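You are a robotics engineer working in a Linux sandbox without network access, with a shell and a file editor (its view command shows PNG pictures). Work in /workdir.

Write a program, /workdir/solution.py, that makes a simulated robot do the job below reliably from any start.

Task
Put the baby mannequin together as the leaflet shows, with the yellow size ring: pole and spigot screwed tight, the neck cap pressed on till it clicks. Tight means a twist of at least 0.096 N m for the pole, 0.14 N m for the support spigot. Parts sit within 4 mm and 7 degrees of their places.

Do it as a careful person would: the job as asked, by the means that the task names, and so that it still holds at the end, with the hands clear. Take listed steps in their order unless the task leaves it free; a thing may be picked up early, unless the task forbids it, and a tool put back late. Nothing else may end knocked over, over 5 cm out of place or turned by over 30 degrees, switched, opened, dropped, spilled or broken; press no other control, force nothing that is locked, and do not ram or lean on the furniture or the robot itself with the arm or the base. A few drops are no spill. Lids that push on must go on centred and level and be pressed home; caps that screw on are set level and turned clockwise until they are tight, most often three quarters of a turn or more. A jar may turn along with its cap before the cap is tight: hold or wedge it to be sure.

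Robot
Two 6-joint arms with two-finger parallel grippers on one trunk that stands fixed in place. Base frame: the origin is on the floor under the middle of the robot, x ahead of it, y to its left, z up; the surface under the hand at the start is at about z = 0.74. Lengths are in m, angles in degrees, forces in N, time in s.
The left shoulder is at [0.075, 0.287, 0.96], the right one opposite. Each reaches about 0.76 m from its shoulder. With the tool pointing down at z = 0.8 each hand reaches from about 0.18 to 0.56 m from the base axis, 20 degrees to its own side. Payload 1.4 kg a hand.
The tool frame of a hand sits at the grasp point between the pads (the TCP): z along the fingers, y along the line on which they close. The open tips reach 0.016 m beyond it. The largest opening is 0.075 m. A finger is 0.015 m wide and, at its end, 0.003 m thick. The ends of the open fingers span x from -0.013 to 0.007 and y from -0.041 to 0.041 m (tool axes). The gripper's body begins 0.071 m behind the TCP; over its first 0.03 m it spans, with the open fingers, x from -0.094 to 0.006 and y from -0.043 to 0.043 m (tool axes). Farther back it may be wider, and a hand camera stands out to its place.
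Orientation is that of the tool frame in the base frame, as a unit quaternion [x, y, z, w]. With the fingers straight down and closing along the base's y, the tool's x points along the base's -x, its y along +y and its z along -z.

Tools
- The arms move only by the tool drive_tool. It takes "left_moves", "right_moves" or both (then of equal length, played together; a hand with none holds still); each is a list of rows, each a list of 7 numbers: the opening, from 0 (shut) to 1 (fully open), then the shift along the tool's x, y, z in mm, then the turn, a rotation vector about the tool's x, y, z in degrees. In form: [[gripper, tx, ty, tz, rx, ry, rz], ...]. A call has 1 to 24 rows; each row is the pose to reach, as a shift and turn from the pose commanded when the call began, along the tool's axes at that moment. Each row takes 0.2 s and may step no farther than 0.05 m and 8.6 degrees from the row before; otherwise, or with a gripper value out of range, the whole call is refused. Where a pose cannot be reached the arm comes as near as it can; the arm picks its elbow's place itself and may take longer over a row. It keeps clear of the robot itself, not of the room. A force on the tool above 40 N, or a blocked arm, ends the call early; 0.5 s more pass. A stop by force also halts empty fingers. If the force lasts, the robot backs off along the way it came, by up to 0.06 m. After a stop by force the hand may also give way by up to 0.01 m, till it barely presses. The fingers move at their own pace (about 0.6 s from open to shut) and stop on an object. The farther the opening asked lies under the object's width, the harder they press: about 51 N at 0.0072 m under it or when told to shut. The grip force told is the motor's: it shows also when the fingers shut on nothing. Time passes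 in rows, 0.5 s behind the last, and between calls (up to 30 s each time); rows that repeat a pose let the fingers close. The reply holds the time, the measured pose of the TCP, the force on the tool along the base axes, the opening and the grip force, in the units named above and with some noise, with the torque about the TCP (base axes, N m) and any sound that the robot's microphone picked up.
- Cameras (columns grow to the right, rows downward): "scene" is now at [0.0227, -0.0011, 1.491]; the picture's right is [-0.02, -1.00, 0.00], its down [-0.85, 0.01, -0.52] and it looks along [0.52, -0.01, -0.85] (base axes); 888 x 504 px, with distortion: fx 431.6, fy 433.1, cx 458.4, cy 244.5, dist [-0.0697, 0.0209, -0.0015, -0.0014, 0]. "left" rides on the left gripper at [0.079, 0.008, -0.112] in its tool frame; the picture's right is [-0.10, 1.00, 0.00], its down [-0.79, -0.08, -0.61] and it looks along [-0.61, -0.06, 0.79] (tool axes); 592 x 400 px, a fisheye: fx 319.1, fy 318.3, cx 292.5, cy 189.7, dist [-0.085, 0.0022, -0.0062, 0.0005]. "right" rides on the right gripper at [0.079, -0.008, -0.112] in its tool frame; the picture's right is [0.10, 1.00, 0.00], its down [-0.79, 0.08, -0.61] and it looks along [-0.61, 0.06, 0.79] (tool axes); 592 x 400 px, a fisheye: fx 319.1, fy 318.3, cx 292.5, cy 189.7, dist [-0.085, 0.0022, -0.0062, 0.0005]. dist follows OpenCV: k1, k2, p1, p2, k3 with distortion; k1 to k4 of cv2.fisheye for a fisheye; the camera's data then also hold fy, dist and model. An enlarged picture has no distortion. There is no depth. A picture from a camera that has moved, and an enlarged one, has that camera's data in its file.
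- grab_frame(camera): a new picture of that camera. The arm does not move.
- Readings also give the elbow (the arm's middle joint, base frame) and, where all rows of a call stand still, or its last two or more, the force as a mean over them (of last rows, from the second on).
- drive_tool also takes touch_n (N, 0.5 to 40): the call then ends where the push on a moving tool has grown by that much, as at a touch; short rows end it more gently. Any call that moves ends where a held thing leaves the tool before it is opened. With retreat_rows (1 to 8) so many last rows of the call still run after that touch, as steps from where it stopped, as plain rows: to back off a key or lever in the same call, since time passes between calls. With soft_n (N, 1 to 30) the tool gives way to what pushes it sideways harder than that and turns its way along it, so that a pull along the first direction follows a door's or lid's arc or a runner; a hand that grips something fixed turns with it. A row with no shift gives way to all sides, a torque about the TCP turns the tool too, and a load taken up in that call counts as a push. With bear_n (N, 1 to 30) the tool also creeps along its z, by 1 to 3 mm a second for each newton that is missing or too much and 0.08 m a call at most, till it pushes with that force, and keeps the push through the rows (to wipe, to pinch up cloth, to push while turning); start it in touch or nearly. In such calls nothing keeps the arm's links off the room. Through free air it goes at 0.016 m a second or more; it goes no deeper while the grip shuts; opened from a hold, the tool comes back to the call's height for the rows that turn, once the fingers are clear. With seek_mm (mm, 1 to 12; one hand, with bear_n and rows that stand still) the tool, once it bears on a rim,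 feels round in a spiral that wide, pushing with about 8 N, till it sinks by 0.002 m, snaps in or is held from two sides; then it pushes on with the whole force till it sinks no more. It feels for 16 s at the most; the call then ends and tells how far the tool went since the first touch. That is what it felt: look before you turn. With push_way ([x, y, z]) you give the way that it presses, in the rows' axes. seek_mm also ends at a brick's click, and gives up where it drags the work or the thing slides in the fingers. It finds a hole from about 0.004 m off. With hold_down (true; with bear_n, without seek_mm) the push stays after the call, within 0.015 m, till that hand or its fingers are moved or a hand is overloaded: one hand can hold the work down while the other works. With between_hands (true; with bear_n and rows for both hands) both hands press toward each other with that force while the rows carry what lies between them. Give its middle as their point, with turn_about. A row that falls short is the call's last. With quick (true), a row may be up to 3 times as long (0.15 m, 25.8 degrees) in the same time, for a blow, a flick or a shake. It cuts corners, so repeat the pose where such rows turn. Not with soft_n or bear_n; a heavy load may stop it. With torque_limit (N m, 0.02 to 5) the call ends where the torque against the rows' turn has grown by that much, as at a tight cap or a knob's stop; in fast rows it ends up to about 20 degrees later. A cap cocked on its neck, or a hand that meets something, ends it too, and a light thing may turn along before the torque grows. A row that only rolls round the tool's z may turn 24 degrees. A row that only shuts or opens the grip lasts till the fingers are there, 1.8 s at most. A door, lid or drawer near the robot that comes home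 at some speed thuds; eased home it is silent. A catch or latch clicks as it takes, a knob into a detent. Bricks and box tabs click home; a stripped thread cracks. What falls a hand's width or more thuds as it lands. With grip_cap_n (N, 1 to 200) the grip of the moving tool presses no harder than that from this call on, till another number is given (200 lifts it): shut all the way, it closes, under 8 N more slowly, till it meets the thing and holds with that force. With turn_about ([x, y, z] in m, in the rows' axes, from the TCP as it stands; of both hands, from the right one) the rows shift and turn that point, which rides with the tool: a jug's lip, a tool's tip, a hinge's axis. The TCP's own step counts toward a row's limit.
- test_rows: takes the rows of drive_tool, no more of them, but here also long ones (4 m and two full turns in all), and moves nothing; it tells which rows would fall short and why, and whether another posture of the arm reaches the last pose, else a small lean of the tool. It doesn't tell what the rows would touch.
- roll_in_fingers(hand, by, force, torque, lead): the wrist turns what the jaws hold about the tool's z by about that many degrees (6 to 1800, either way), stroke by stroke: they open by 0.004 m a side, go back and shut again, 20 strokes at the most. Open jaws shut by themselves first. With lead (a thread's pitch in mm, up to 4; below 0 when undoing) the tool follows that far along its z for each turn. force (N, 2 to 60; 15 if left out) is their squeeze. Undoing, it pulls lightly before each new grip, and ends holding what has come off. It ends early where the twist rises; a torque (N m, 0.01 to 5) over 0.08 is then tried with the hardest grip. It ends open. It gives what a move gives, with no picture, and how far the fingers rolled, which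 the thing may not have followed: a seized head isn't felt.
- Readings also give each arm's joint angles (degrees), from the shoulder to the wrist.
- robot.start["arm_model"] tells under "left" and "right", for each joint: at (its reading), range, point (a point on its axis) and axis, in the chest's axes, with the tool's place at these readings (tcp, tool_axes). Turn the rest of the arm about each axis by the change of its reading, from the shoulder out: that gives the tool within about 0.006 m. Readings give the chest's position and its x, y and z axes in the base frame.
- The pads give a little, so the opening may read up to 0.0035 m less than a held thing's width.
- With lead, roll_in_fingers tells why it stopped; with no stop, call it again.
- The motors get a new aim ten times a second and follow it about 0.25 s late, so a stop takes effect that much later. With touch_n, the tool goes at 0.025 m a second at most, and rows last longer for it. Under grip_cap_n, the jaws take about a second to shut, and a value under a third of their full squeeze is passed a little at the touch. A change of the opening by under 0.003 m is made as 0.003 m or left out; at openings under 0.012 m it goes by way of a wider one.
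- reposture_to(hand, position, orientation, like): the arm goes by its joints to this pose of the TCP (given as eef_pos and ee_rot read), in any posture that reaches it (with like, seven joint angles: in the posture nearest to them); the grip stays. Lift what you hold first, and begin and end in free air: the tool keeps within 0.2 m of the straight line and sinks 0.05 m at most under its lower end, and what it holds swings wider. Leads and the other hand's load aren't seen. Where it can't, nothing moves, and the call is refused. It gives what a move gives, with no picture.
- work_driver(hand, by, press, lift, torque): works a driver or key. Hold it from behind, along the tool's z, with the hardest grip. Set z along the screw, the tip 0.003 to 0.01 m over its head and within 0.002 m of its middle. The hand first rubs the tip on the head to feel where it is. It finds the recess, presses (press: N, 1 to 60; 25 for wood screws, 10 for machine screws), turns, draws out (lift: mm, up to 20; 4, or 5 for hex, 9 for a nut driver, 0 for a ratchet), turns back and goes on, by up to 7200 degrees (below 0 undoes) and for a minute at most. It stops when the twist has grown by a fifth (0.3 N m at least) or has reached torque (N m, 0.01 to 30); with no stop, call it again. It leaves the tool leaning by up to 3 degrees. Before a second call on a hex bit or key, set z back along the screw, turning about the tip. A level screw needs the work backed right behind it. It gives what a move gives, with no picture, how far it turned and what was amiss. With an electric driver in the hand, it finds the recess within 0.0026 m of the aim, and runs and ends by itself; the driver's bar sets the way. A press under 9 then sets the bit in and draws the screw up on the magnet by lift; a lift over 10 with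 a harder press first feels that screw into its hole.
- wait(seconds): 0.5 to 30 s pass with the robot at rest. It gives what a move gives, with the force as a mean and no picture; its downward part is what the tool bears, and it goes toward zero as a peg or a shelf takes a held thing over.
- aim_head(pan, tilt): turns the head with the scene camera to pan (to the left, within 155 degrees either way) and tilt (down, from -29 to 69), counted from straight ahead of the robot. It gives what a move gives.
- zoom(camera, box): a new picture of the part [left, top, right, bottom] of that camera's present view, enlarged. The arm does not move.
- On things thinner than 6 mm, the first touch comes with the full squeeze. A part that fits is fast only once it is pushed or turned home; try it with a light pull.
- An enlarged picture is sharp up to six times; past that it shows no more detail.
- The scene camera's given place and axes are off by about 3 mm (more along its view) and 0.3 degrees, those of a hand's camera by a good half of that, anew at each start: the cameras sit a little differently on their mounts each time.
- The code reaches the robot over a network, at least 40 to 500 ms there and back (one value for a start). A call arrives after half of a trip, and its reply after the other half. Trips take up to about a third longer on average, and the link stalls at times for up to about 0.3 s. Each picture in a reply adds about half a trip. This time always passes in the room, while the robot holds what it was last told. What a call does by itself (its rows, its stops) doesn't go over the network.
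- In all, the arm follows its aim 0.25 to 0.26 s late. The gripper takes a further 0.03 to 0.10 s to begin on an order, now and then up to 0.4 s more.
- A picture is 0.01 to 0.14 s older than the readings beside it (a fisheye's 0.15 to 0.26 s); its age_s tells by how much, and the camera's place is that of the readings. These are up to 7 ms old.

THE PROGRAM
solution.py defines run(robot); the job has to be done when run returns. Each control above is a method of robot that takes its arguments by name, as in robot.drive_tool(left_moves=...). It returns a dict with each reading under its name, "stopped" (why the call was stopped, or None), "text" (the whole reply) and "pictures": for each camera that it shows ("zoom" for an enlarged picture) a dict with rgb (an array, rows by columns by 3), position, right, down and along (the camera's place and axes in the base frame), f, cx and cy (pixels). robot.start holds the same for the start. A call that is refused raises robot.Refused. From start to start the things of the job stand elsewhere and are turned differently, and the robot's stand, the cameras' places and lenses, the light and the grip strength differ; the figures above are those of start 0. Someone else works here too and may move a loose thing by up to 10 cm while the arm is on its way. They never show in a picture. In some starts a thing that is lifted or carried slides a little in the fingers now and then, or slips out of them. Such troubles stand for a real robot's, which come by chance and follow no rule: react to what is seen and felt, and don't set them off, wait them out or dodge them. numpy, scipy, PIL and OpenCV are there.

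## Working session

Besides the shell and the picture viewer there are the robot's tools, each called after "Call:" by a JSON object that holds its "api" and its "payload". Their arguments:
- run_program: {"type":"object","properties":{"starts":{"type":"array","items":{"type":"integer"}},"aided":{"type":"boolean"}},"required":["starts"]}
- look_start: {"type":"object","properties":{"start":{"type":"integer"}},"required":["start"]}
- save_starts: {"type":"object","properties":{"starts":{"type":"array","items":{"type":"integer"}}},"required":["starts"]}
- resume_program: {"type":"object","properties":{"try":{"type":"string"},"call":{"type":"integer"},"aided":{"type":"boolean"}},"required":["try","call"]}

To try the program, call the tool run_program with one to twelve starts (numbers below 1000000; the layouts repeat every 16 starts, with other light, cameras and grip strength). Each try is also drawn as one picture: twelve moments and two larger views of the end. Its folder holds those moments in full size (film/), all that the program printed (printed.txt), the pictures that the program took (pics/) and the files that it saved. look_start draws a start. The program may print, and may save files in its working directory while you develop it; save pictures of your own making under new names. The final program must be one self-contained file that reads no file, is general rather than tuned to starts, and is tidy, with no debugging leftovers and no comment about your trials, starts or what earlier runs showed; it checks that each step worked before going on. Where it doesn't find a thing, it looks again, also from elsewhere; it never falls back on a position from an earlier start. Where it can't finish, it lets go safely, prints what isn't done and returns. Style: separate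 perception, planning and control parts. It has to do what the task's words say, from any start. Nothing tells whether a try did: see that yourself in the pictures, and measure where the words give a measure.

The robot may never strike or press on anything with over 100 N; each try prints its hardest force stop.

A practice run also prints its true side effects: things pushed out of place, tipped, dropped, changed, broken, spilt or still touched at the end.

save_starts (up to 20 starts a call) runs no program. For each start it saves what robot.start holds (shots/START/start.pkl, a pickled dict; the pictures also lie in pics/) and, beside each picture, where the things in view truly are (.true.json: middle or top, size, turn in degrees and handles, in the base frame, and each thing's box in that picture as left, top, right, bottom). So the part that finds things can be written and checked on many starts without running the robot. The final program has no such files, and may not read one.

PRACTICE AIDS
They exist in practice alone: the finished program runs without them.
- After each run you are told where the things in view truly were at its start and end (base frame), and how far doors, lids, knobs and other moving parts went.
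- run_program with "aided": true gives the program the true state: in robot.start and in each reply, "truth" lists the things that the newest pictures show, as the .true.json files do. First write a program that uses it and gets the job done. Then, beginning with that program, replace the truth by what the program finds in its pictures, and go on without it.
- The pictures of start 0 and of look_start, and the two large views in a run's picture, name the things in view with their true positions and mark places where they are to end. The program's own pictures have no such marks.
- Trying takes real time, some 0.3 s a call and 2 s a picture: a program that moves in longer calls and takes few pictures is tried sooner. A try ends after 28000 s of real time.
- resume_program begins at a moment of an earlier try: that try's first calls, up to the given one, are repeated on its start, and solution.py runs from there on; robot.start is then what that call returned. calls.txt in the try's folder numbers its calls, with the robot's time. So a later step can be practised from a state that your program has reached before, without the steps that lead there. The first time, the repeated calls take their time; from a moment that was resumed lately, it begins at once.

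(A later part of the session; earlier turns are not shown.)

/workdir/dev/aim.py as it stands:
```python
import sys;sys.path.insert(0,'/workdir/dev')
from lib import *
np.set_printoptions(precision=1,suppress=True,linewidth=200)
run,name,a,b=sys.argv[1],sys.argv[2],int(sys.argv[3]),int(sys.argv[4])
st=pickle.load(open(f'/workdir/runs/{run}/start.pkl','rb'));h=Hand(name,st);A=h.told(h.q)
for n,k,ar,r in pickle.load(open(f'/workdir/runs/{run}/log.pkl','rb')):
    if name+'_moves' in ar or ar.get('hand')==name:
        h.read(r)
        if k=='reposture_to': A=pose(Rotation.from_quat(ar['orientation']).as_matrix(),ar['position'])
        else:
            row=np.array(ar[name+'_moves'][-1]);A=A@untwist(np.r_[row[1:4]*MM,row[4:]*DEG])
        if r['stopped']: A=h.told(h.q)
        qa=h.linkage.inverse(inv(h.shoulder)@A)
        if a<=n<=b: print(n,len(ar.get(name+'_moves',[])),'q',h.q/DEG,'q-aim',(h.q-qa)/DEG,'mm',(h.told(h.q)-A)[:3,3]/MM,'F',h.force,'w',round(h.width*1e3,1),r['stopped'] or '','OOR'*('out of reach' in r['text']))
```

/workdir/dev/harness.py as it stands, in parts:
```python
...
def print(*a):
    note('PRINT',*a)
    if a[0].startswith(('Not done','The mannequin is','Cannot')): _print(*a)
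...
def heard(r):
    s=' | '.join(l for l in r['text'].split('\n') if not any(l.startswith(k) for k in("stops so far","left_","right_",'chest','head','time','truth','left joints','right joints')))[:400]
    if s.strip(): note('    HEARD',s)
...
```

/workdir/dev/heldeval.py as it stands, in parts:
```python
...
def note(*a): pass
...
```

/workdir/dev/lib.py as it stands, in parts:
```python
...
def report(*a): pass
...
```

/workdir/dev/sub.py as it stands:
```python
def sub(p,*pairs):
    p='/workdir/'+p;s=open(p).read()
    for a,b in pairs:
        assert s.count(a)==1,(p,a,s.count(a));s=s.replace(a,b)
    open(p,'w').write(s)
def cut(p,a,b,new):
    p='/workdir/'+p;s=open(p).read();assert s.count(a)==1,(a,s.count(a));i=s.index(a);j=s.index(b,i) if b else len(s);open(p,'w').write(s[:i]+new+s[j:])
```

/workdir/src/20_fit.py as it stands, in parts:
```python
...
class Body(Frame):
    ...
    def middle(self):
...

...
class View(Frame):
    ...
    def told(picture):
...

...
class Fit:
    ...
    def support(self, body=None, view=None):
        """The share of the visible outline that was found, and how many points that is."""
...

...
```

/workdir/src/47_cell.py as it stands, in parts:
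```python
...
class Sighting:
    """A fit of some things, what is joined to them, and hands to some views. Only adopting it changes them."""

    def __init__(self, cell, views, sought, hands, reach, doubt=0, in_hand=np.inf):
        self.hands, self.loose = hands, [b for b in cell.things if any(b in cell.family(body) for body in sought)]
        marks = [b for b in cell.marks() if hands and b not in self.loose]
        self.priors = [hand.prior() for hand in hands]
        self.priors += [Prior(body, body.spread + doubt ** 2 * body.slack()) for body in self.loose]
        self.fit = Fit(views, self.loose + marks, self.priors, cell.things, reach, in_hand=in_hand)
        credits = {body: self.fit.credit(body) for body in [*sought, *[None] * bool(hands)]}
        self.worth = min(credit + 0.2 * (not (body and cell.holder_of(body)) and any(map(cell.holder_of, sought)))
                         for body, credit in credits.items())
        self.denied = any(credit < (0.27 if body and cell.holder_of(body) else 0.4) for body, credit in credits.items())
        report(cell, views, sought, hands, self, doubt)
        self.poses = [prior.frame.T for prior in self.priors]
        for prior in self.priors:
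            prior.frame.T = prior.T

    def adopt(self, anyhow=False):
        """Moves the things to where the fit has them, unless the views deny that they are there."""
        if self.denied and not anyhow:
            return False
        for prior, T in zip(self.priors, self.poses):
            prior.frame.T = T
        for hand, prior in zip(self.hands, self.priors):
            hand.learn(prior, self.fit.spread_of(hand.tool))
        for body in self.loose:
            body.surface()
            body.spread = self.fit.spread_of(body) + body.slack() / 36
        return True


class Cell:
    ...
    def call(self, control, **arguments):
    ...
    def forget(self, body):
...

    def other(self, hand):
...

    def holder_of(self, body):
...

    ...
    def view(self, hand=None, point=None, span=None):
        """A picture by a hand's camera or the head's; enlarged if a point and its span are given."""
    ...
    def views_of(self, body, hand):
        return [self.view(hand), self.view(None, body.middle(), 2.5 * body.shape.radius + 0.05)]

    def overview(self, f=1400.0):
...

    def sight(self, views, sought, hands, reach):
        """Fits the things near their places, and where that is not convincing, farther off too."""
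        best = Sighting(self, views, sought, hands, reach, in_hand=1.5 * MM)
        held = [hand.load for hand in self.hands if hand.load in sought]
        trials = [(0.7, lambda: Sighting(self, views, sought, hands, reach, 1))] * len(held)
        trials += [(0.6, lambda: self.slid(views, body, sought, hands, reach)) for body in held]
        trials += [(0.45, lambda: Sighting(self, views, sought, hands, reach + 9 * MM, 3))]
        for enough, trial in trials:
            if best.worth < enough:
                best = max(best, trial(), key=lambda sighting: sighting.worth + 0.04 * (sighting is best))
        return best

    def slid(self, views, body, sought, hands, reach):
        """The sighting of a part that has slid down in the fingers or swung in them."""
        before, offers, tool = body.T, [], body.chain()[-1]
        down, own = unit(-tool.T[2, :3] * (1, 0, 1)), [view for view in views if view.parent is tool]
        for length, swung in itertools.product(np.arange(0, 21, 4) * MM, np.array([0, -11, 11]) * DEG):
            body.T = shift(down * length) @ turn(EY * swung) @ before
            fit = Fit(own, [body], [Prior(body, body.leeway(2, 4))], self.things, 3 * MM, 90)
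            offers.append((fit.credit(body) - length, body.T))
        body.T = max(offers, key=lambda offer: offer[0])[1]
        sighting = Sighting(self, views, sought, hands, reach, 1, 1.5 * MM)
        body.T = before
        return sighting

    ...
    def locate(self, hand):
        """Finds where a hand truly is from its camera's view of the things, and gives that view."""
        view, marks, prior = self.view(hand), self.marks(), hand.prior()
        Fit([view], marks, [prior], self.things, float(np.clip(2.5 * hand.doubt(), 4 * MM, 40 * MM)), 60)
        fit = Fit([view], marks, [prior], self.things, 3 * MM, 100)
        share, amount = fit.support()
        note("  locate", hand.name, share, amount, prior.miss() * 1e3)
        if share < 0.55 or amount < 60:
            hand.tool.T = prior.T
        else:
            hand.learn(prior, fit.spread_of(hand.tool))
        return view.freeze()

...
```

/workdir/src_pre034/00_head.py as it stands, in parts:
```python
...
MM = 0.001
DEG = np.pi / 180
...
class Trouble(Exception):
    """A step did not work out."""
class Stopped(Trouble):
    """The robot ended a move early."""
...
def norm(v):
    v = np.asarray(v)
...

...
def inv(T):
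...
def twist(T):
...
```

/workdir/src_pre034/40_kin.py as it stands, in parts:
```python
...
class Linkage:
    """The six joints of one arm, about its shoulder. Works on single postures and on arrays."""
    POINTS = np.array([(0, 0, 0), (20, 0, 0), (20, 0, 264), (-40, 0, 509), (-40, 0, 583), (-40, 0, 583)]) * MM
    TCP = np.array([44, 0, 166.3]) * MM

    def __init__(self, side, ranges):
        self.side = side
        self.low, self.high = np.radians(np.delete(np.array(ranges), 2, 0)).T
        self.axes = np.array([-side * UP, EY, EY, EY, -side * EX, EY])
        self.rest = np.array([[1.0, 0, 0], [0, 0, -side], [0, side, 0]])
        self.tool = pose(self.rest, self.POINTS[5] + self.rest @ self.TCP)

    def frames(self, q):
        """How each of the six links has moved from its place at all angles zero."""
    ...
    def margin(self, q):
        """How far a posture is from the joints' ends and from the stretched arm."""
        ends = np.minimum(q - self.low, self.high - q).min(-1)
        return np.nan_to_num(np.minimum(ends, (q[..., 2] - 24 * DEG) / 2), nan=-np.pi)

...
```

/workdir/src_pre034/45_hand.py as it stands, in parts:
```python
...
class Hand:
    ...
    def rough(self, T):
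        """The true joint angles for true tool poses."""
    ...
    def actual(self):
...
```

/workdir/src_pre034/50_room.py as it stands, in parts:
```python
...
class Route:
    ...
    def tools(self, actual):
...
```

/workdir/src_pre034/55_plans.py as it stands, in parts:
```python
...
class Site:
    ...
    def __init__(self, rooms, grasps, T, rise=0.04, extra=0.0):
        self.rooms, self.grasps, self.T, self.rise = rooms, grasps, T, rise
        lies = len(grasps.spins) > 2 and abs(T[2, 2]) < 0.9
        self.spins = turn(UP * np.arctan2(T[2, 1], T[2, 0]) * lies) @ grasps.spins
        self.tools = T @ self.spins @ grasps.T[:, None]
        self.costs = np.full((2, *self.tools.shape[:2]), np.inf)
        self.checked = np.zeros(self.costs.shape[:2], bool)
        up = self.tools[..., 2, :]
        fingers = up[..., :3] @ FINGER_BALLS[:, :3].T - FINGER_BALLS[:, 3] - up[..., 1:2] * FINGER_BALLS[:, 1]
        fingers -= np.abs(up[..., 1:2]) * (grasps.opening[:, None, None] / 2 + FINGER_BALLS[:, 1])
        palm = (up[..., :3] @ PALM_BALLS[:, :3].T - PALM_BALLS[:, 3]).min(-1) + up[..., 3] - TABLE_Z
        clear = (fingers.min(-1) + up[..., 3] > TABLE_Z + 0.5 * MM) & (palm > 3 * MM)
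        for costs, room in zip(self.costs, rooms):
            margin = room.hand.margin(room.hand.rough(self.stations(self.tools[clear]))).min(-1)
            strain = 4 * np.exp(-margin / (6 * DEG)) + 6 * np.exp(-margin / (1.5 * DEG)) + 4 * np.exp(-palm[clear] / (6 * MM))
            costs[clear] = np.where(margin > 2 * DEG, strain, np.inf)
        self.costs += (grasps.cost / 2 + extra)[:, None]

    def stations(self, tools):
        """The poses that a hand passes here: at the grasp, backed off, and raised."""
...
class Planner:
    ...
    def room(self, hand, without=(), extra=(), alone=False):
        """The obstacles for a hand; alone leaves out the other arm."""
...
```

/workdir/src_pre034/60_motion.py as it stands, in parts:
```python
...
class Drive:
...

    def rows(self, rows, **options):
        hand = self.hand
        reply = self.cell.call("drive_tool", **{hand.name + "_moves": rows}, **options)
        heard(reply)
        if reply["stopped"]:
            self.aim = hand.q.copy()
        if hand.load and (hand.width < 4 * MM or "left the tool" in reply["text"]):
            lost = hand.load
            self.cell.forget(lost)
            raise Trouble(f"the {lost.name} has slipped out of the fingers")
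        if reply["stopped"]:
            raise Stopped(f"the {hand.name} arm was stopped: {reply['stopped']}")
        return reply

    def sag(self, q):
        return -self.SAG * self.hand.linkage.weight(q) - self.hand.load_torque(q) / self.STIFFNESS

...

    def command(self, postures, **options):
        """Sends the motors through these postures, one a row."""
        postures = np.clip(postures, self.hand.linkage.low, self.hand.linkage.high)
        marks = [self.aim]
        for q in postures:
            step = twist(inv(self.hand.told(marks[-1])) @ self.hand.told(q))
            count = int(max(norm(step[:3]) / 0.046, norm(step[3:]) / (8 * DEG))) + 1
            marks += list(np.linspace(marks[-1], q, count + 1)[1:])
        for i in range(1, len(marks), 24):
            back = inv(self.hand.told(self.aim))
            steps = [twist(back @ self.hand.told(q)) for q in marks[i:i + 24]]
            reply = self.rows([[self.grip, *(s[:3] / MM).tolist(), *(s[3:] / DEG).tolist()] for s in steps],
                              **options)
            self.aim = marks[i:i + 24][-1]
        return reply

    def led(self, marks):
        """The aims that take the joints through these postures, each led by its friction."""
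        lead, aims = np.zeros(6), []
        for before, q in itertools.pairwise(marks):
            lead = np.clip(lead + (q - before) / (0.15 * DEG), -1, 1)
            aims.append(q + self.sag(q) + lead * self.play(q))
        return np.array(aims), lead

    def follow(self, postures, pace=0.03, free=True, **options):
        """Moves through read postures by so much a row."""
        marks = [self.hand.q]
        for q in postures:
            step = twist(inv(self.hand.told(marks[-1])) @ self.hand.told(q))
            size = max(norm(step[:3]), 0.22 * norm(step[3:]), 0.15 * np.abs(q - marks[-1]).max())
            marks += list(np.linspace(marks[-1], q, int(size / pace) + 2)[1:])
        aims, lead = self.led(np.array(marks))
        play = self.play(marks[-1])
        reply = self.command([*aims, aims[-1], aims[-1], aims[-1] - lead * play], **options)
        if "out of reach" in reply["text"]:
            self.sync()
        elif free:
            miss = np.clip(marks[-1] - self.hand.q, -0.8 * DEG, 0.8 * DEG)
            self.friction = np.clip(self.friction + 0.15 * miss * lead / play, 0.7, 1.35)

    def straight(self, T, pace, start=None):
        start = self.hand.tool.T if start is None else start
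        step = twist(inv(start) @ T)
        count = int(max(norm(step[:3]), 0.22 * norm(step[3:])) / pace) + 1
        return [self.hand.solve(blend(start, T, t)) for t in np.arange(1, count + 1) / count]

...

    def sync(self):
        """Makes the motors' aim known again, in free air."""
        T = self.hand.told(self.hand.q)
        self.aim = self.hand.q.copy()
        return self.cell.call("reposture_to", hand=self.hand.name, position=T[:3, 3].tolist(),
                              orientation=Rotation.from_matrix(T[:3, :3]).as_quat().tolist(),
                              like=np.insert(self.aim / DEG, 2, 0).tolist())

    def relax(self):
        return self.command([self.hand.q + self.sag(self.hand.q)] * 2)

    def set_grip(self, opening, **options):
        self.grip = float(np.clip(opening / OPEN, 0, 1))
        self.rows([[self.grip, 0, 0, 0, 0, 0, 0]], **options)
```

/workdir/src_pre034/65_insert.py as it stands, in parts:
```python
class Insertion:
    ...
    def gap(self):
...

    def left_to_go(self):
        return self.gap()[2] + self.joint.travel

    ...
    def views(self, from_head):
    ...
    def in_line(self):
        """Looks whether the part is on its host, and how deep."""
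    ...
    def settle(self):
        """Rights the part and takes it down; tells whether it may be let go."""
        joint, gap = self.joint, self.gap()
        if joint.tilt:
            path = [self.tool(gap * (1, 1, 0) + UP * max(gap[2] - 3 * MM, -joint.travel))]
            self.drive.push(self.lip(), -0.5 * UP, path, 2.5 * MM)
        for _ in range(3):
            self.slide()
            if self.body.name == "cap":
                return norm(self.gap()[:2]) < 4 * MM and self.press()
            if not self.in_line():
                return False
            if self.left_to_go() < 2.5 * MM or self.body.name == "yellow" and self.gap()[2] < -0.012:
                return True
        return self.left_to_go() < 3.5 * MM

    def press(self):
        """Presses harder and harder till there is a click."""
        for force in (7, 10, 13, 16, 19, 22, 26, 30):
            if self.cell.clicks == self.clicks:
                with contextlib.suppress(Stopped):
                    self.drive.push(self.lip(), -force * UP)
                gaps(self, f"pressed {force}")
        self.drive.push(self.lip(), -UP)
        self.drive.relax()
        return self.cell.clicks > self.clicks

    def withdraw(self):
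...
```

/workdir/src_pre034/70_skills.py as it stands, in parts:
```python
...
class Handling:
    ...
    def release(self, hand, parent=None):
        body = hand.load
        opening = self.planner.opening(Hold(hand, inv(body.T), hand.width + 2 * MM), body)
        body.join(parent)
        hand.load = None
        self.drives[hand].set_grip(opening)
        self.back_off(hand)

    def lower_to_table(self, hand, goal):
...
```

```bash
cd /workdir && export OMP_NUM_THREADS=1 OPENBLAS_NUM_THREADS=1; python - <<'EOF'
import sys;sys.path.insert(0,'dev')
from sub import *
cut('src/47_cell.py','    def sight(self','    def slid(','''    def sight(self, views, sought, hands, reach):
        """Fits the things near their places, and where that is not convincing, farther off too."""
        best, far = Sighting(self, views, sought, hands, reach), reach + 9 * MM
        for body in [hand.load for hand in self.hands if hand.load in sought]:
            if best.credits[body] < 0.7:
                best = best.versus(Sighting(self, views, sought, hands, reach, 1, in_hand=reach))
            if best.credits[body] < 0.6:
                best = best.versus(self.slid(views, body, sought, hands, reach))
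            if best.credits[body] < 0.45:
                best = best.versus(Sighting(self, views, sought, hands, far, 3, in_hand=far))
        if min(best.credits.values()) < 0.45:
            best = best.versus(Sighting(self, views, sought, hands, far, 3))
        return best

''')
cut('src/47_cell.py','        credits = {body: self.fit','        report(','''        self.credits = {body: self.fit.credit(body) for body in [*sought, *[None] * bool(hands)]}
        self.denied = any(credit < (0.32 if body and cell.holder_of(body) else 0.4)
                          for body, credit in self.credits.items())
''')
sub('src/47_cell.py',("doubt=0, in_hand=np.inf):","doubt=0, in_hand=1.5 * MM):"),("sought, hands, reach, 1, 1.5 * MM)","sought, hands, reach, 1)"),
("    def adopt(self, anyhow=False):",'''    def versus(self, other):
        """This sighting, unless the other is clearly better."""
        return other if sum(other.credits.values()) > sum(self.credits.values()) + 0.05 else self

    def adopt(self, anyhow=False):'''),
('''        return [self.view(hand), self.view(None, body.middle(), 2.5 * body.shape.radius + 0.05)]
''','''        views = [self.view(hand), self.view(None, body.middle(), 2.5 * body.shape.radius + 0.05)]
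        if hand.load is body and body.shape.radius < 0.05:
            views.append(self.view(hand, body.middle(), 0.08))
        return views
'''))
cut('src/60_motion.py','    def rows(self','    def sag(','''    def rows(self, rows, aim, **options):
        """Plays rows that end at this aim, and keeps track of the aim where the robot changes it."""
        hand = self.hand
        reply = self.cell.call("drive_tool", **{hand.name + "_moves": rows}, **options)
        heard(reply)
        self.aim = hand.q.copy() if reply["stopped"] else aim
        if hand.load and (hand.width < 4 * MM or "left the tool" in reply["text"]):
            lost = hand.load
            self.cell.forget(lost)
            raise Trouble(f"the {lost.name} has slipped out of the fingers")
        if reply["stopped"]:
            raise Stopped(f"the {hand.name} arm was stopped: {reply['stopped']}")
        if "out of reach" in reply["text"]:
            self.sync()
        return reply

''')
cut('src/60_motion.py','    def command(self','    def led(','''    def command(self, postures, **options):
        """Sends the motors through these postures, one a row."""
        hand = self.hand
        ahead = np.clip(postures, hand.linkage.low, hand.linkage.high)
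        while len(ahead):
            marks = [self.aim]
            for q in ahead:
                step = twist(inv(hand.told(marks[-1])) @ hand.told(q))
                count = int(max(norm(step[:3]) / 0.046, norm(step[3:]) / (8 * DEG))) + 1
                marks += list(np.linspace(marks[-1], q, count + 1)[1:])
            marks, ahead, back = marks[1:25], marks[25:], inv(hand.told(self.aim))
            steps = [twist(back @ hand.told(q)) for q in marks]
            rows = [[self.grip, *(s[:3] / MM).tolist(), *(s[3:] / DEG).tolist()] for s in steps]
            reply = self.rows(rows, marks[-1], **options)
        return reply

''')
sub('src/60_motion.py',('''        if "out of reach" in reply["text"]:
            self.sync()
        elif free:
''','''        if free and "out of reach" not in reply["text"]:
'''),("self.rows([[self.grip, 0, 0, 0, 0, 0, 0]], **options)","self.rows([[self.grip, 0, 0, 0, 0, 0, 0]], self.aim, **options)"))
cut('src/60_motion.py','    def sync(self','    def relax(','''    def sync(self):
        """Makes the motors' aim known again: where the arm stays as it is, or else as near to that as it may be."""
        hand, inner = self.hand, np.array([0, 0, 26 * DEG, 0, 0, 0])
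        still = hand.q + self.sag(hand.q)
        for margin in (0.3, 2, 5):
            low, high = hand.linkage.low + margin * DEG, hand.linkage.high - margin * DEG
            self.aim = still.clip(np.where(inner > 0, inner, low), high)
            T = hand.told(self.aim)
            with contextlib.suppress(Trouble):
                return self.cell.call("reposture_to", hand=hand.name, position=T[:3, 3].tolist(),
                                      orientation=Rotation.from_matrix(T[:3, :3]).as_quat().tolist(),
                                      like=np.insert(self.aim / DEG, 2, 0).tolist())
        raise Trouble(f"the {hand.name} arm does not follow")

''')
EOF
grep -n "sync\|\.rows(" src/*.py; python - <<'EOF'
import pickle,numpy as np
np.set_printoptions(precision=2,suppress=True,linewidth=200)
for s,ns in((73,range(62,72)),(74,range(60,70))):
    for n,k,a,r in pickle.load(open(f'/workdir/runs/033_start{s}/log.pkl','rb')):
        if n in ns and k=='drive_tool': print(s,n,len(a['left_moves']),np.array(a['left_moves'][-1]),np.array(r['left_joint angles']),r['left_force'],r['left_width'])
EOF
python dev/aim.py 033_start73 left 60 76
```

```text
src/60_motion.py:34:            self.sync()
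src/60_motion.py:56:            reply = self.rows(rows, marks[-1], **options)
src/60_motion.py:179:    def sync(self):
src/60_motion.py:198:        self.rows([[self.grip, 0, 0, 0, 0, 0, 0]], self.aim, **options)
73 62 20 [  0.   -45.41  67.28  39.72 -15.04   8.81  80.92] [ 27.5  44.4   0.   91.4  49.9 100.8 -86.5] [-1.1, 1.7, -14.9] 0.0235
73 65 6 [  0.   -14.11   1.49  33.89  -0.3   -5.67  -0.01] [ 26.4  46.    0.   92.6  46.2  97.7 -87.6] [-0.4, -2.1, -7.0] 0.0237
73 66 5 [ 0.   -0.44 -0.39  0.83  0.11 -0.18 -0.01] [ 26.2  46.    0.   92.6  45.7  97.7 -88. ] [2.1, -1.0, -9.6] 0.0235
73 67 2 [  0.    -6.31 -10.85   1.31   2.1   -1.68   0.45] [ 26.2  46.    0.   92.6  45.9  97.6 -88. ] [4.2, -2.5, -8.5] 0.0235
73 68 2 [0.   0.48 0.17 4.88 0.18 0.46 0.01] [ 26.2  46.    0.   92.6  45.9  97.6 -88. ] [2.1, -2.0, -7.9] 0.0235
73 69 1 [0.66 0.   0.   0.   0.   0.   0.  ] [ 26.3  46.1   0.   92.6  45.9  97.5 -88. ] [-0.4, -0.2, -0.7] 0.0496
73 70 8 [  0.66 -11.11  -9.22 -24.54   2.28  -2.96   0.59] [ 26.2  43.5   0.   84.6  58.7  95.2 -88.1] [1.6, -1.8, 0.7] 0.0496
74 60 10 [ 0.   44.74 58.56  3.18 -1.7   0.41 15.26] [24.3 42.5  0.  91.3 50.9 90.9 80.8] [0.5, 0.5, -16.0] 0.0236
74 63 6 [ 0.   -2.02 -0.55 35.38 -0.72 -0.44  0.61] [24.4 45.2  0.  91.7 46.7 90.7 80. ] [-1.9, 0.4, -11.3] 0.0236
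74 64 4 [ 0.    0.68  0.37  0.73 -0.11  0.22 -0.  ] [24.4 45.2  0.  91.7 46.7 90.7 80.1] [0.4, 0.0, -11.6] 0.0236
74 65 3 [ 0.   -1.99 10.37 28.17 -2.84 -0.29  0.06] [24.4 45.3  0.  91.8 46.4 90.7 80.1] [-0.6, 2.1, 0.4] 0.0236
74 66 2 [  0.     0.09  -6.03 -21.82   1.98  -0.05   0.04] [24.4 45.2  0.  91.7 46.6 90.7 80.1] [-0.6, -0.1, -7.0] 0.0236
74 67 1 [0.66 0.   0.   0.   0.   0.   0.  ] [24.5 45.3  0.  91.8 46.5 90.9 80.1] [-0.3, 0.0, -1.1] 0.0496
74 68 8 [  0.66  -2.68   9.41 -25.38  -2.54  -1.56  -0.03] [25.  43.1  0.  83.7 59.2 91.6 80.5] [2.6, -1.3, 0.0] 0.0496
61 24 q [24.7 45.6 78.1 62.7 91.1 -4.4] q-aim [-0.6  6.9  0.9 -6.  -1.4  2. ] mm [  4.7  -4.4 -52.7] F [  3.5  -1.4 -16.3] w 23.5  
62 20 q [ 27.5  44.4  91.4  49.9 100.8 -86.4] q-aim [-0.1  4.1  3.3 -2.  -7.  -0.2] mm [-28.2  -5.  -49.7] F [ -1.1   1.7 -14.9] w 23.5  
65 6 q [ 26.4  46.   92.6  46.2  97.7 -87.6] q-aim [ 0.4  3.   2.1  0.4 -4.5  0.4] mm [-28.   -2.9 -32.9] F [-0.4 -2.1 -7. ] w 23.7  
66 5 q [ 26.2  46.   92.6  45.7  97.7 -88. ] q-aim [ 0.2  2.8  2.1 -0.1 -4.2  0. ] mm [-24.8  -2.4 -32. ] F [ 2.1 -1.  -9.6] w 23.5  
67 2 q [ 26.2  46.   92.6  46.   97.6 -88. ] q-aim [-0.   3.2  1.2 -1.5 -2.6 -0.1] mm [-13.7  -1.1 -29.3] F [ 4.2 -2.5 -8.5] w 23.5  
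68 2 q [ 26.2  46.   92.6  45.9  97.6 -88. ] q-aim [ 0.   2.5  1.2 -1.  -3.  -0.1] mm [-14.1  -2.5 -24.6] F [ 2.1 -2.  -7.9] w 23.5  
69 1 q [ 26.3  46.1  92.6  45.9  97.5 -88. ] q-aim [ 0.1  2.5  1.2 -1.  -3.1 -0.1] mm [-14.6  -3.3 -25.1] F [ 0.5 -0.2 -0.5] w 49.6  OOR
70 8 q [ 26.2  43.5  84.6  58.7  95.2 -88.1] q-aim [-1.   2.6 -4.8  4.9 -2.3 -1. ] mm [ 1.5  0.2 -0.6] F [ 1.6 -1.8  0.7] w 49.6  
73 24 q [18.2 64.  62.4 12.5 90.1  3.5] q-aim [-0.3  1.  -3.7  6.8 -1.6  0.1] mm [-7.8  0.7 -2.4] F [-5.5  1.9  1.2] w 74.5  
74 2 q [18.3 63.9 62.5 12.4 90.2  3.6] q-aim [-0.8  3.1 -4.7  5.4 -2.6  1.6] mm [ -4.5   0.8 -15.5] F [-0.9 -0.1  0.2] w 74.5  
```

```bash
cd /workdir && export OMP_NUM_THREADS=1 OPENBLAS_NUM_THREADS=1; python - <<'EOF'
import sys;sys.path.insert(0,'dev')
from sub import *
cut('src/60_motion.py','    def sync(self','    def relax(','''    def sync(self):
        """Makes the motors' aim known again, with the arm where it is."""
        hand = self.hand
        self.aim = (hand.q + self.sag(hand.q)).clip(hand.linkage.low + DEG, hand.linkage.high - DEG)
        T = hand.told(self.aim)
        self.cell.call("reposture_to", hand=hand.name, position=T[:3, 3].tolist(),
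                       orientation=Rotation.from_matrix(T[:3, :3]).as_quat().tolist(),
                       like=np.insert(self.aim / DEG, 2, 0).tolist())

''')
cut('src/60_motion.py','        reply = self.command([*aims, aims[-1], aims[-1]','    def straight(','''        self.command([*aims, aims[-1], aims[-1], aims[-1] - lead * play], **options)
        miss = marks[-1] - self.hand.q
        if free and np.abs(miss).max() > 3 * DEG:
            note("  desync", miss / DEG)
            self.sync()
        elif free:
            self.friction = np.clip(self.friction + 0.15 * miss.clip(-0.8 * DEG, 0.8 * DEG) * lead / play, 0.7, 1.35)

''')
sub('src/40_kin.py',("        self.axes = np.array([-side","        self.low[2] = self.STRETCHED - 3 * DEG\n        self.axes = np.array([-side"),
("    TCP = np.array([44, 0, 166.3]) * MM\n","    TCP = np.array([44, 0, 166.3]) * MM\n    STRETCHED = 24 * DEG\n"),("(q[..., 2] - 24 * DEG) / 2","(q[..., 2] - self.STRETCHED) / 2"))
sub('src/70_skills.py',('''        hand.load = None
        self.drives[hand].set_grip(opening)
''','''        hand.load = None
        self.drives[hand].relax()
        self.drives[hand].set_grip(opening)
'''))
sub('src/55_plans.py',('''            margin = room.hand.margin(room.hand.rough(self.stations(self.tools[clear]))).min(-1)
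            strain = 4 * np.exp(-margin / (6 * DEG)) + 6 * np.exp(-margin / (1.5 * DEG)) + 4 * np.exp(-palm[clear] / (6 * MM))
''','''            actual = room.hand.rough(self.stations(self.tools[clear]))
            margin = room.hand.margin(actual).min(-1)
            strain = 4 * np.exp(-margin / (6 * DEG)) + 6 * np.exp(-margin / (1.5 * DEG))
            strain += 4 * np.exp(-palm[clear] / (6 * MM)) + 0.1 * actual[:, 0, 5] ** 2
'''))
sub('src/65_insert.py',('''                return norm(self.gap()[:2]) < 4 * MM and self.press()
''','''                return self.clicked() or self.in_line() and self.press()
'''),('''            if self.cell.clicks == self.clicks:
''','''            if not self.clicked() and norm(self.gap()[:2]) < (2.5 + force / 4) * MM:
'''),("        return self.cell.clicks > self.clicks\n","        return self.clicked()\n"),
("    def left_to_go(self):","    def clicked(self):\n        return self.cell.clicks > self.clicks\n\n    def left_to_go(self):"))
EOF
(python dev/heldeval.py '033_start6*' sight > /tmp/s1.txt 2>&1 &  python dev/heldeval.py '033_start7*' sight > /tmp/s2.txt 2>&1; wait); cut -c1-170 /tmp/s1.txt | tail -45; cut -c1-170 /tmp/s2.txt | tail -75
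```

```text
64 261 pole recover  [0.83, 0.0] moved [ 1.2  0.1 -1.2] 0.7 rel [0.  0.  3.9] tilt -0.4
64 306 pole look_at_load  [0.78, 0.0] moved [0.5 0.6 4.7] 4.9 rel [ 0.   0.  -1.6] tilt 4.8
64 310 pole look  [0.8, 0.66, 0.0] moved [-0.3 -0.2  0.4] 1.7 rel [ 3.8  0.5 -2.4] tilt 4.0
64 314 pole look  [0.8, 0.71] moved [-0.   0.   0.2] 1.3 rel [ 3.5  0.7 -1.5] tilt 4.1
64 319 pole look  [0.8, 0.69] moved [-0.  -0.1  0. ] 0.4 rel [ 3.8  0.1 -2.4] tilt 5.2
64 329 pole look  [0.81, 0.66] moved [-0.   0.   0.1] 0.1 rel [ 4.2  0.9 -2.2] tilt 5.1
64 336 pole settle  [0.77, 0.59, 0.0] moved [-0.7  0.   1. ] 0.4 rel [ 4.7  0.5 -2.3] tilt 6.3
64 906 arm look  [0.69, 0.62, 0.43] moved [ 0.2  0.  -0.2] 0.2 rel [-1.5 -1.5 -1.7] tilt -0.2
64 910 arm look  [0.68, 0.63, 0.43] moved [ 0.1  0.  -0.1] 0.1 rel [-1.8 -1.5 -1.4] tilt -0.1
64 921 arm settle  [0.78, 0.67, 0.35] moved [-0.1  0.   0.3] 0.4 rel [-2.2 -1.  -1. ] tilt -1.0
68 399 yellow settle  [0.49, 0.39, 0.6] moved [1.6 0.1 1.6] 6.9 rel [-2.2 -1.1 -1.9] tilt 6.8
68 957 arm recover  [0.63, 0.34] moved [ 0.8  0.1 -0.6] 9.9 rel [ 0.   0.  -3.5] tilt 2.5
69 374 yellow settle  [0.58, 0.63, 0.0] moved [-2.6 -0.7  4.2] 1.5 rel [ 4.5  1.2 -1.4] tilt 1.0
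69 1015 cap look  [0.62, 0.6] moved [ 0. -0. -0.] 0.2 rel [ 2.2  1.1 -0.5] tilt -0.4
cover 12 xy [0.8 1.  1. ] z [0.5 0.8 1.1] tilt [0.4 0.6 0.9] denied 0
pole 35 xy [0.7 3.7 4.7] z [1.5 2.3 2.4] tilt [0.3 4.1 6.3] denied 0
yellow 20 xy [1.  1.7 4.7] z [0.3 1.2 1.9] tilt [0.2 0.9 6.8] denied 0
spigot 25 xy [0.6 1.1 1.2] z [0.8 1.2 1.5] tilt [0.4 1.7 2.1] denied 0
hip 12 xy [0.6 1.  1.2] z [0.1 0.3 0.6] tilt [0.3 0.4 0.5] denied 0
waist 12 xy [0.6 1.5 1.6] z [0.4 0.7 0.7] tilt [0.3 0.5 0.5] denied 0
chest 14 xy [0.8 1.2 1.3] z [0.3 0.9 1.2] tilt [0.2 0.4 0.7] denied 0
arm 27 xy [1.2 2.  2.4] z [0.7 1.5 1.9] tilt [0.6 1.2 1.8] denied 0
neck 11 xy [1.3 1.9 2. ] z [0.6 1.  1.1] tilt [0.5 0.8 1.1] denied 0
cap 11 xy [1.5 2.  2.4] z [0.4 1.3 1.3] tilt [0.1 0.5 0.6] denied 0
time 166
74 283 pole look  [0.78, 0.75] moved [-0.  -0.   0.1] 6.2 rel [ 1.2  1.7 -0.4] tilt -0.4
74 418 yellow look_at_load  [0.86, 0.3] moved [-0.2  0.2  0.6] 1.4 rel [0. 0. 5.] tilt -0.1
74 438 yellow look  [0.78, 0.8] moved [-0.  -0.   0.1] 0.1 rel [-0.2  2.1  0.1] tilt -0.7
74 455 yellow settle  [0.63, 0.34, 0.0] moved [ 6.5 -0.8 -8.1] 3.5 rel [-3.7 -8.3  4.4] tilt 3.8
74 469 yellow look  [0.79, 0.79] moved [-0.  -0.   0.1] 0.3 rel [-1.   2.   0.7] tilt -0.3
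74 1086 cap look  [0.68, 0.69] moved [-0.   0.1  0. ] 0.9 rel [-0.  -0.4  3.6] tilt -1.0
75 254 pole recover  [0.75, 0.0] moved [ 1.  -0.4 -2.7] 1.1 rel [0.  0.  5.1] tilt 2.0
75 287 pole look_at_load  [0.66, 0.0] moved [-1.1 -0.4  0.3] 1.6 rel [0.  0.  8.5] tilt 2.6
75 915 arm look  [0.61, 0.66, 0.11] moved [-0.6 -3.2 -0.6] 2.7 rel [-0.1  4.2 -0.1] tilt 1.1
75 920 arm look  [0.6, 0.73, 0.24] moved [ 0.  -0.2  0. ] 0.3 rel [-1.7  3.5 -0.2] tilt 0.4
75 927 arm look  [0.59, 0.68, 0.15] moved [ 0.2 -0.  -0.2] 0.3 rel [-2.2  4.3 -0.3] tilt 0.9
75 942 arm settle  [0.62, 0.73, 0.57] moved [ 0.5 -0.2  0.1] 1.7 rel [ 0.1  5.6 -0.7] tilt -0.3
75 949 arm settle  [0.62, 0.71, 0.47] moved [-0.   0.2  0.1] 0.5 rel [ 1.1 10.2 -0.6] tilt -1.0
75 1026 cap look  [0.63, 0.61, 0.87] moved [ 0.7  0.3 -1.8] 0.7 rel [ 2.   1.2 -2.9] tilt 0.2
75 1030 cap look  [0.62, 0.61] moved [ 0.  -0.1 -0.1] 0.3 rel [ 1.2  0.1 -3.2] tilt -0.5
75 1036 cap look  [0.65, 0.62] moved [-0.  -0.1 -0.1] 0.4 rel [ 1.  1. -3.] tilt -0.2
77 651 chest look  [0.66, 0.67, 0.75] moved [-0.  0. -0.] 0.1 rel [ 2.1 -0.1 -1.4] tilt 0.3
77 661 chest settle  [0.69, 0.68, 0.76] moved [ 0.1 -0.  -0.1] 0.9 rel [ 2.2  0.6 -3.3] tilt 0.9
77 723 arm look_at_load  [0.29, 0.71] moved [ -4.5  -2.  -10.6] 13.6 rel [0.  0.  2.1] tilt 8.0
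77 775 arm look  [0.77, 0.84, 0.48] moved [-0.  -0.1  0.1] 0.4 rel [ 1.7  1.4 -0.4] tilt -0.4
77 813 arm settle  [0.75, 0.65, 0.63] moved [-0.  -0.  -0.3] 2.5 rel [ 3.   0.5 -0.6] tilt -0.6
77 820 arm settle  [0.77, 0.47, 0.69] moved [0.  0.1 0. ] 1.7 rel [ 2.6  0.8 -0.4] tilt -0.4
77 853 arm look  [0.76, 0.6, 0.54] moved [-0.3  0.   0.1] 0.7 rel [ 3.3 -0.1 -1.5] tilt -0.3
77 859 arm look  [0.72, 0.51, 0.53] moved [ 0.1  0.1 -0.1] 0.5 rel [ 3.  -0.5 -1.1] tilt 0.2
77 869 arm look  [0.75, 0.55, 0.53] moved [ 0.2 -0.1 -0.1] 0.2 rel [ 2.6  0.5 -1.5] tilt 0.5
77 875 arm look  [0.74, 0.54, 0.53] moved [0.  0.1 0.1] 0.3 rel [ 3.5  0.4 -1.6] tilt 0.9
77 1069 cap look  [0.7, 0.69, 0.85] moved [ 0.6  0.5 -1.8] 2.2 rel [ 2.1  1.  -3.2] tilt 0.7
77 1076 cap look  [0.68, 0.69] moved [ 0.   0.  -0.1] 0.1 rel [ 2.1  0.7 -1.5] tilt -0.5
79 313 yellow settle  [0.0, 0.0, 0.0] moved [ 5.   0.  19.4] 0.0 rel [ -1.   -0.7 -20. ] tilt -0.5
79 321 yellow look DENIED [0.3, 0.2, 0.24] moved [0. 0. 0.] 0.0 rel [ -1.7  -0.7 -20.6] tilt -0.5
79 325 yellow look DENIED [0.31, 0.23] moved [0. 0. 0.] 0.0 rel [  1.8   1.8 -19.5] tilt -0.4
79 333 yellow look DENIED [0.28, 0.22] moved [0. 0. 0.] 0.0 rel [  0.3   3.5 -19.7] tilt -0.1
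79 346 yellow settle  [0.0, 0.0, 0.0] moved [-0. -0. -0.] 0.0 rel [ -1.8  -0.7 -20.3] tilt 0.4
79 353 yellow look DENIED [0.34, 0.24, 0.55] moved [0. 0. 0.] 0.0 rel [ -1.2  -1.3 -20.6] tilt -0.3
79 357 yellow look DENIED [0.27, 0.21] moved [0. 0. 0.] 0.0 rel [  0.8   2.8 -20.2] tilt 0.2
79 362 yellow look DENIED [0.28, 0.21] moved [0. 0. 0.] 0.0 rel [  1.7   2.8 -19.5] tilt 0.0
79 376 yellow settle  [0.45, 0.89, 0.69] moved [ 3.4  0.2 -0. ] 11.3 rel [ -4.1  -1.7 -21.2] tilt 11.5
79 1044 arm look  [0.78, 0.7, 0.46] moved [ 0.3  0.3 -0.4] 0.5 rel [ 1.4  1.5 -0.1] tilt -0.4
cover 41 xy [0.7 1.1 1.4] z [0.4 0.8 1. ] tilt [0.5 0.8 1.1] denied 0
pole 42 xy [0.7 1.5 2.1] z [0.9 1.8 2.2] tilt [0.4 1.  3.2] denied 0
yellow 35 xy [1.2 3.1 9.1] z [ 0.4 20.2 21.2] tilt [ 0.4  0.8 11.5] denied 6
spigot 24 xy [1.  1.4 1.6] z [0.5 0.8 1.2] tilt [0.3 0.6 1. ] denied 0
hip 22 xy [0.5 0.9 0.9] z [0.4 0.9 1. ] tilt [0.3 0.5 0.6] denied 0
waist 18 xy [0.6 1.  1.1] z [0.2 0.6 1. ] tilt [0.3 0.5 0.5] denied 0
chest 30 xy [0.7 1.6 2.3] z [0.8 1.5 3.3] tilt [0.3 0.5 0.9] denied 0
arm 55 xy [ 1.4  3.4 10.3] z [0.6 1.5 1.9] tilt [0.5 0.9 1.3] denied 0
neck 25 xy [0.8 1.3 1.9] z [0.9 2.  2.5] tilt [0.4 0.6 1.9] denied 0
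cap 22 xy [1.3 2.2 2.3] z [1.1 3.2 3.6] tilt [0.4 0.9 1. ] denied 0
time 295
```

```bash
cd /workdir && export OMP_NUM_THREADS=1 OPENBLAS_NUM_THREADS=1; python - <<'EOF'
import sys;sys.path.insert(0,'dev')
from sub import *
sub('src/47_cell.py',("            offers.append((fit.credit(body) - length, body.T))\n","            share, amount = fit.support()\n            offers.append((share * min(amount / 20, 1) - length, body.T))\n"))
EOF
grep -E "@(90[0-9]|9[1-5][0-9]) " runs/033_start75/out.txt | sed -E 's/ +/ /g' | cut -c1-290
```

```text
 @909 look all 0.77 l0.8 arm [0.5, 0.78] n59 d0.4/1.1 <arm [ 450 -293 969] y-16 t97 err [ 0.4 -4.3 1.2] t96>
plan arm @909 cpu242 6.1 ['l w40 t86'] True [ 378 -66 1031]
 @915 look all 0.69 l1.8 arm [0.61, 0.66, 0.15] n48 d1.7/2.6 <arm [ 376 -99 1044] y-91 t2 err [-1.8 0.6 2.4] t3> foot [0.54, 0.63, 0.72] n72 d0.6/0.1 <foot [382 12 756] y-53 t0 err [-1.8 -3.4 2.5] t0>
 @920 look all 0.72 l1.2 arm [0.61, 0.74, 0.17] n49 d0.1/0.3 <arm [ 372 -102 1035] y-91 t7 err [-1.8 0. 2.2] t7> foot [0.54, 0.59, 0.7] n67 d1.8/0.2 <foot [382 12 756] y-53 t0 err [-0.1 -3.4 2.5] t1>
 @920 hover [ 2.04 -1.26 6.64] of 31 [ 1.2 -1. -0.9]
 @927 look all 0.72 l0.2 arm [0.56, 0.65, 0.15] n43 d0.2/0.3 <arm [ 371 -102 1034] y-91 t7 err [-2. 0.6 2.1] t8> foot [0.6, 0.62, 0.7] n70 d0.2/0.0 <foot [382 12 756] y-53 t0 err [ 0.1 -3.5 2.6] t1>
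 @927 hover [ 2.68 -1.45 5.6 ] of 31 [-0.8 0.6 -1.2]
 @930 lowered [ 0.93 -0.26 -0.81] of 31 [-1.5 2.7 2.9]
 @931 drawn [-4.03 -1.82 0.94] of 31 [ 0.2 -3.5 1.5]
 @934 stirred [ -0.9 -0.87 -11.22] of 31 [ 1.8 -4.6 -0.6]
 @936 slid 0 [ -1.62 0.75 -29.62] of 31 [ 0.8 -1.3 1.6]
 @937 slid 0 [ -1.42 -0.4 -27.92] of 31 [ 1.3 -4.3 0.5]
 @938 slid 1 [ 0.05 2.29 -31.74] of 31 [ 0.1 -1.3 5.9]
 @942 look all 0.69 l1.2 arm [0.6, 0.72, 0.66] n47 d0.7/0.7 <arm [ 379 -104 1000] y-92 t2 err [-1.4 0.5 2.3] t1> foot [0.55, 0.56, 0.83] n67 d2.2/0.5 <foot [382 12 756] y-53 t0 err [-1.4 -5.3 2.6] t1>
 @942 look all 0.70 l1.2 arm [0.64, 0.76, 0.51] n49 d2.3/2.3 <arm [ 379 -104 1000] y-92 t2 err [-1.1 0.4 2.3] t2> foot [0.59, 0.67, 0.79] n116 d2.2/0.5 <foot [382 12 756] y-53 t0 err [-1.5 -5.2 2.6] t1>
 @942 seen True [ -0.38 -1.45 -27.38] of 31 [ 1.8 -0.9 0.5]
 @943 slid 0 [ -1.03 0.48 -29. ] of 31 [-0.6 4.3 0.6]
 @944 slid 1 [ -2.02 0.45 -29.82] of 31 [ 1.2 -3.1 3.3]
 @945 slid 2 [ -0.64 2.63 -31.42] of 31 [-0.7 2.7 3.9]
 @949 look all 0.67 l1.5 arm [0.63, 0.73, 0.49] n48 d0.3/0.5 <arm [ 380 -108 999] y-90 t2 err [-1.4 0.5 2.2] t1> foot [0.38, 0.51, 0.51] n50 d3.0/0.8 <foot [382 12 756] y-53 t0 err [-1.6 -8.4 2.6] t2>
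 @949 look all 0.65 l1.8 arm [0.56, 0.68, 0.42] n43 d3.0/2.8 <arm [ 380 -108 999] y-90 t2 err [-0.9 0.2 2.4] t2> foot [0.45, 0.57, 0.37] n84 d3.2/0.7 <foot [382 12 756] y-53 t0 err [-1.6 -8.6 2.8] t1>
 @949 seen True [ -1.64 -0.89 -31.11] of 31 [ 0.4 1.2 -0.2]
 @953 look all 0.72 l0.7 arm [0.58, 0.61] n25 d1.8/0.9 <arm [ 379 -100 998] y-90 t3 err [ 0.6 -4.6 -0.5] t1> foot [0.54, 0.8] n143 d4.1/0.6 <foot [382 12 756] y-53 t0 err [-1.1 -4.7 1.8] t2>
 @953 look DENIED all 0.70 l0.5 arm [0.29, 0.05] n10 d1.1/0.5 <arm [ 379 -100 998] y-90 t3 err [-1.9 -5.9 2.8] t1> foot [0.42, 0.79] n123 d4.2/1.1 <foot [382 12 756] y-53 t0 err [-1.4 -4.5 2.1] t2>
===== neck1 @953 sim 1532 real 2712 cpu 253
```

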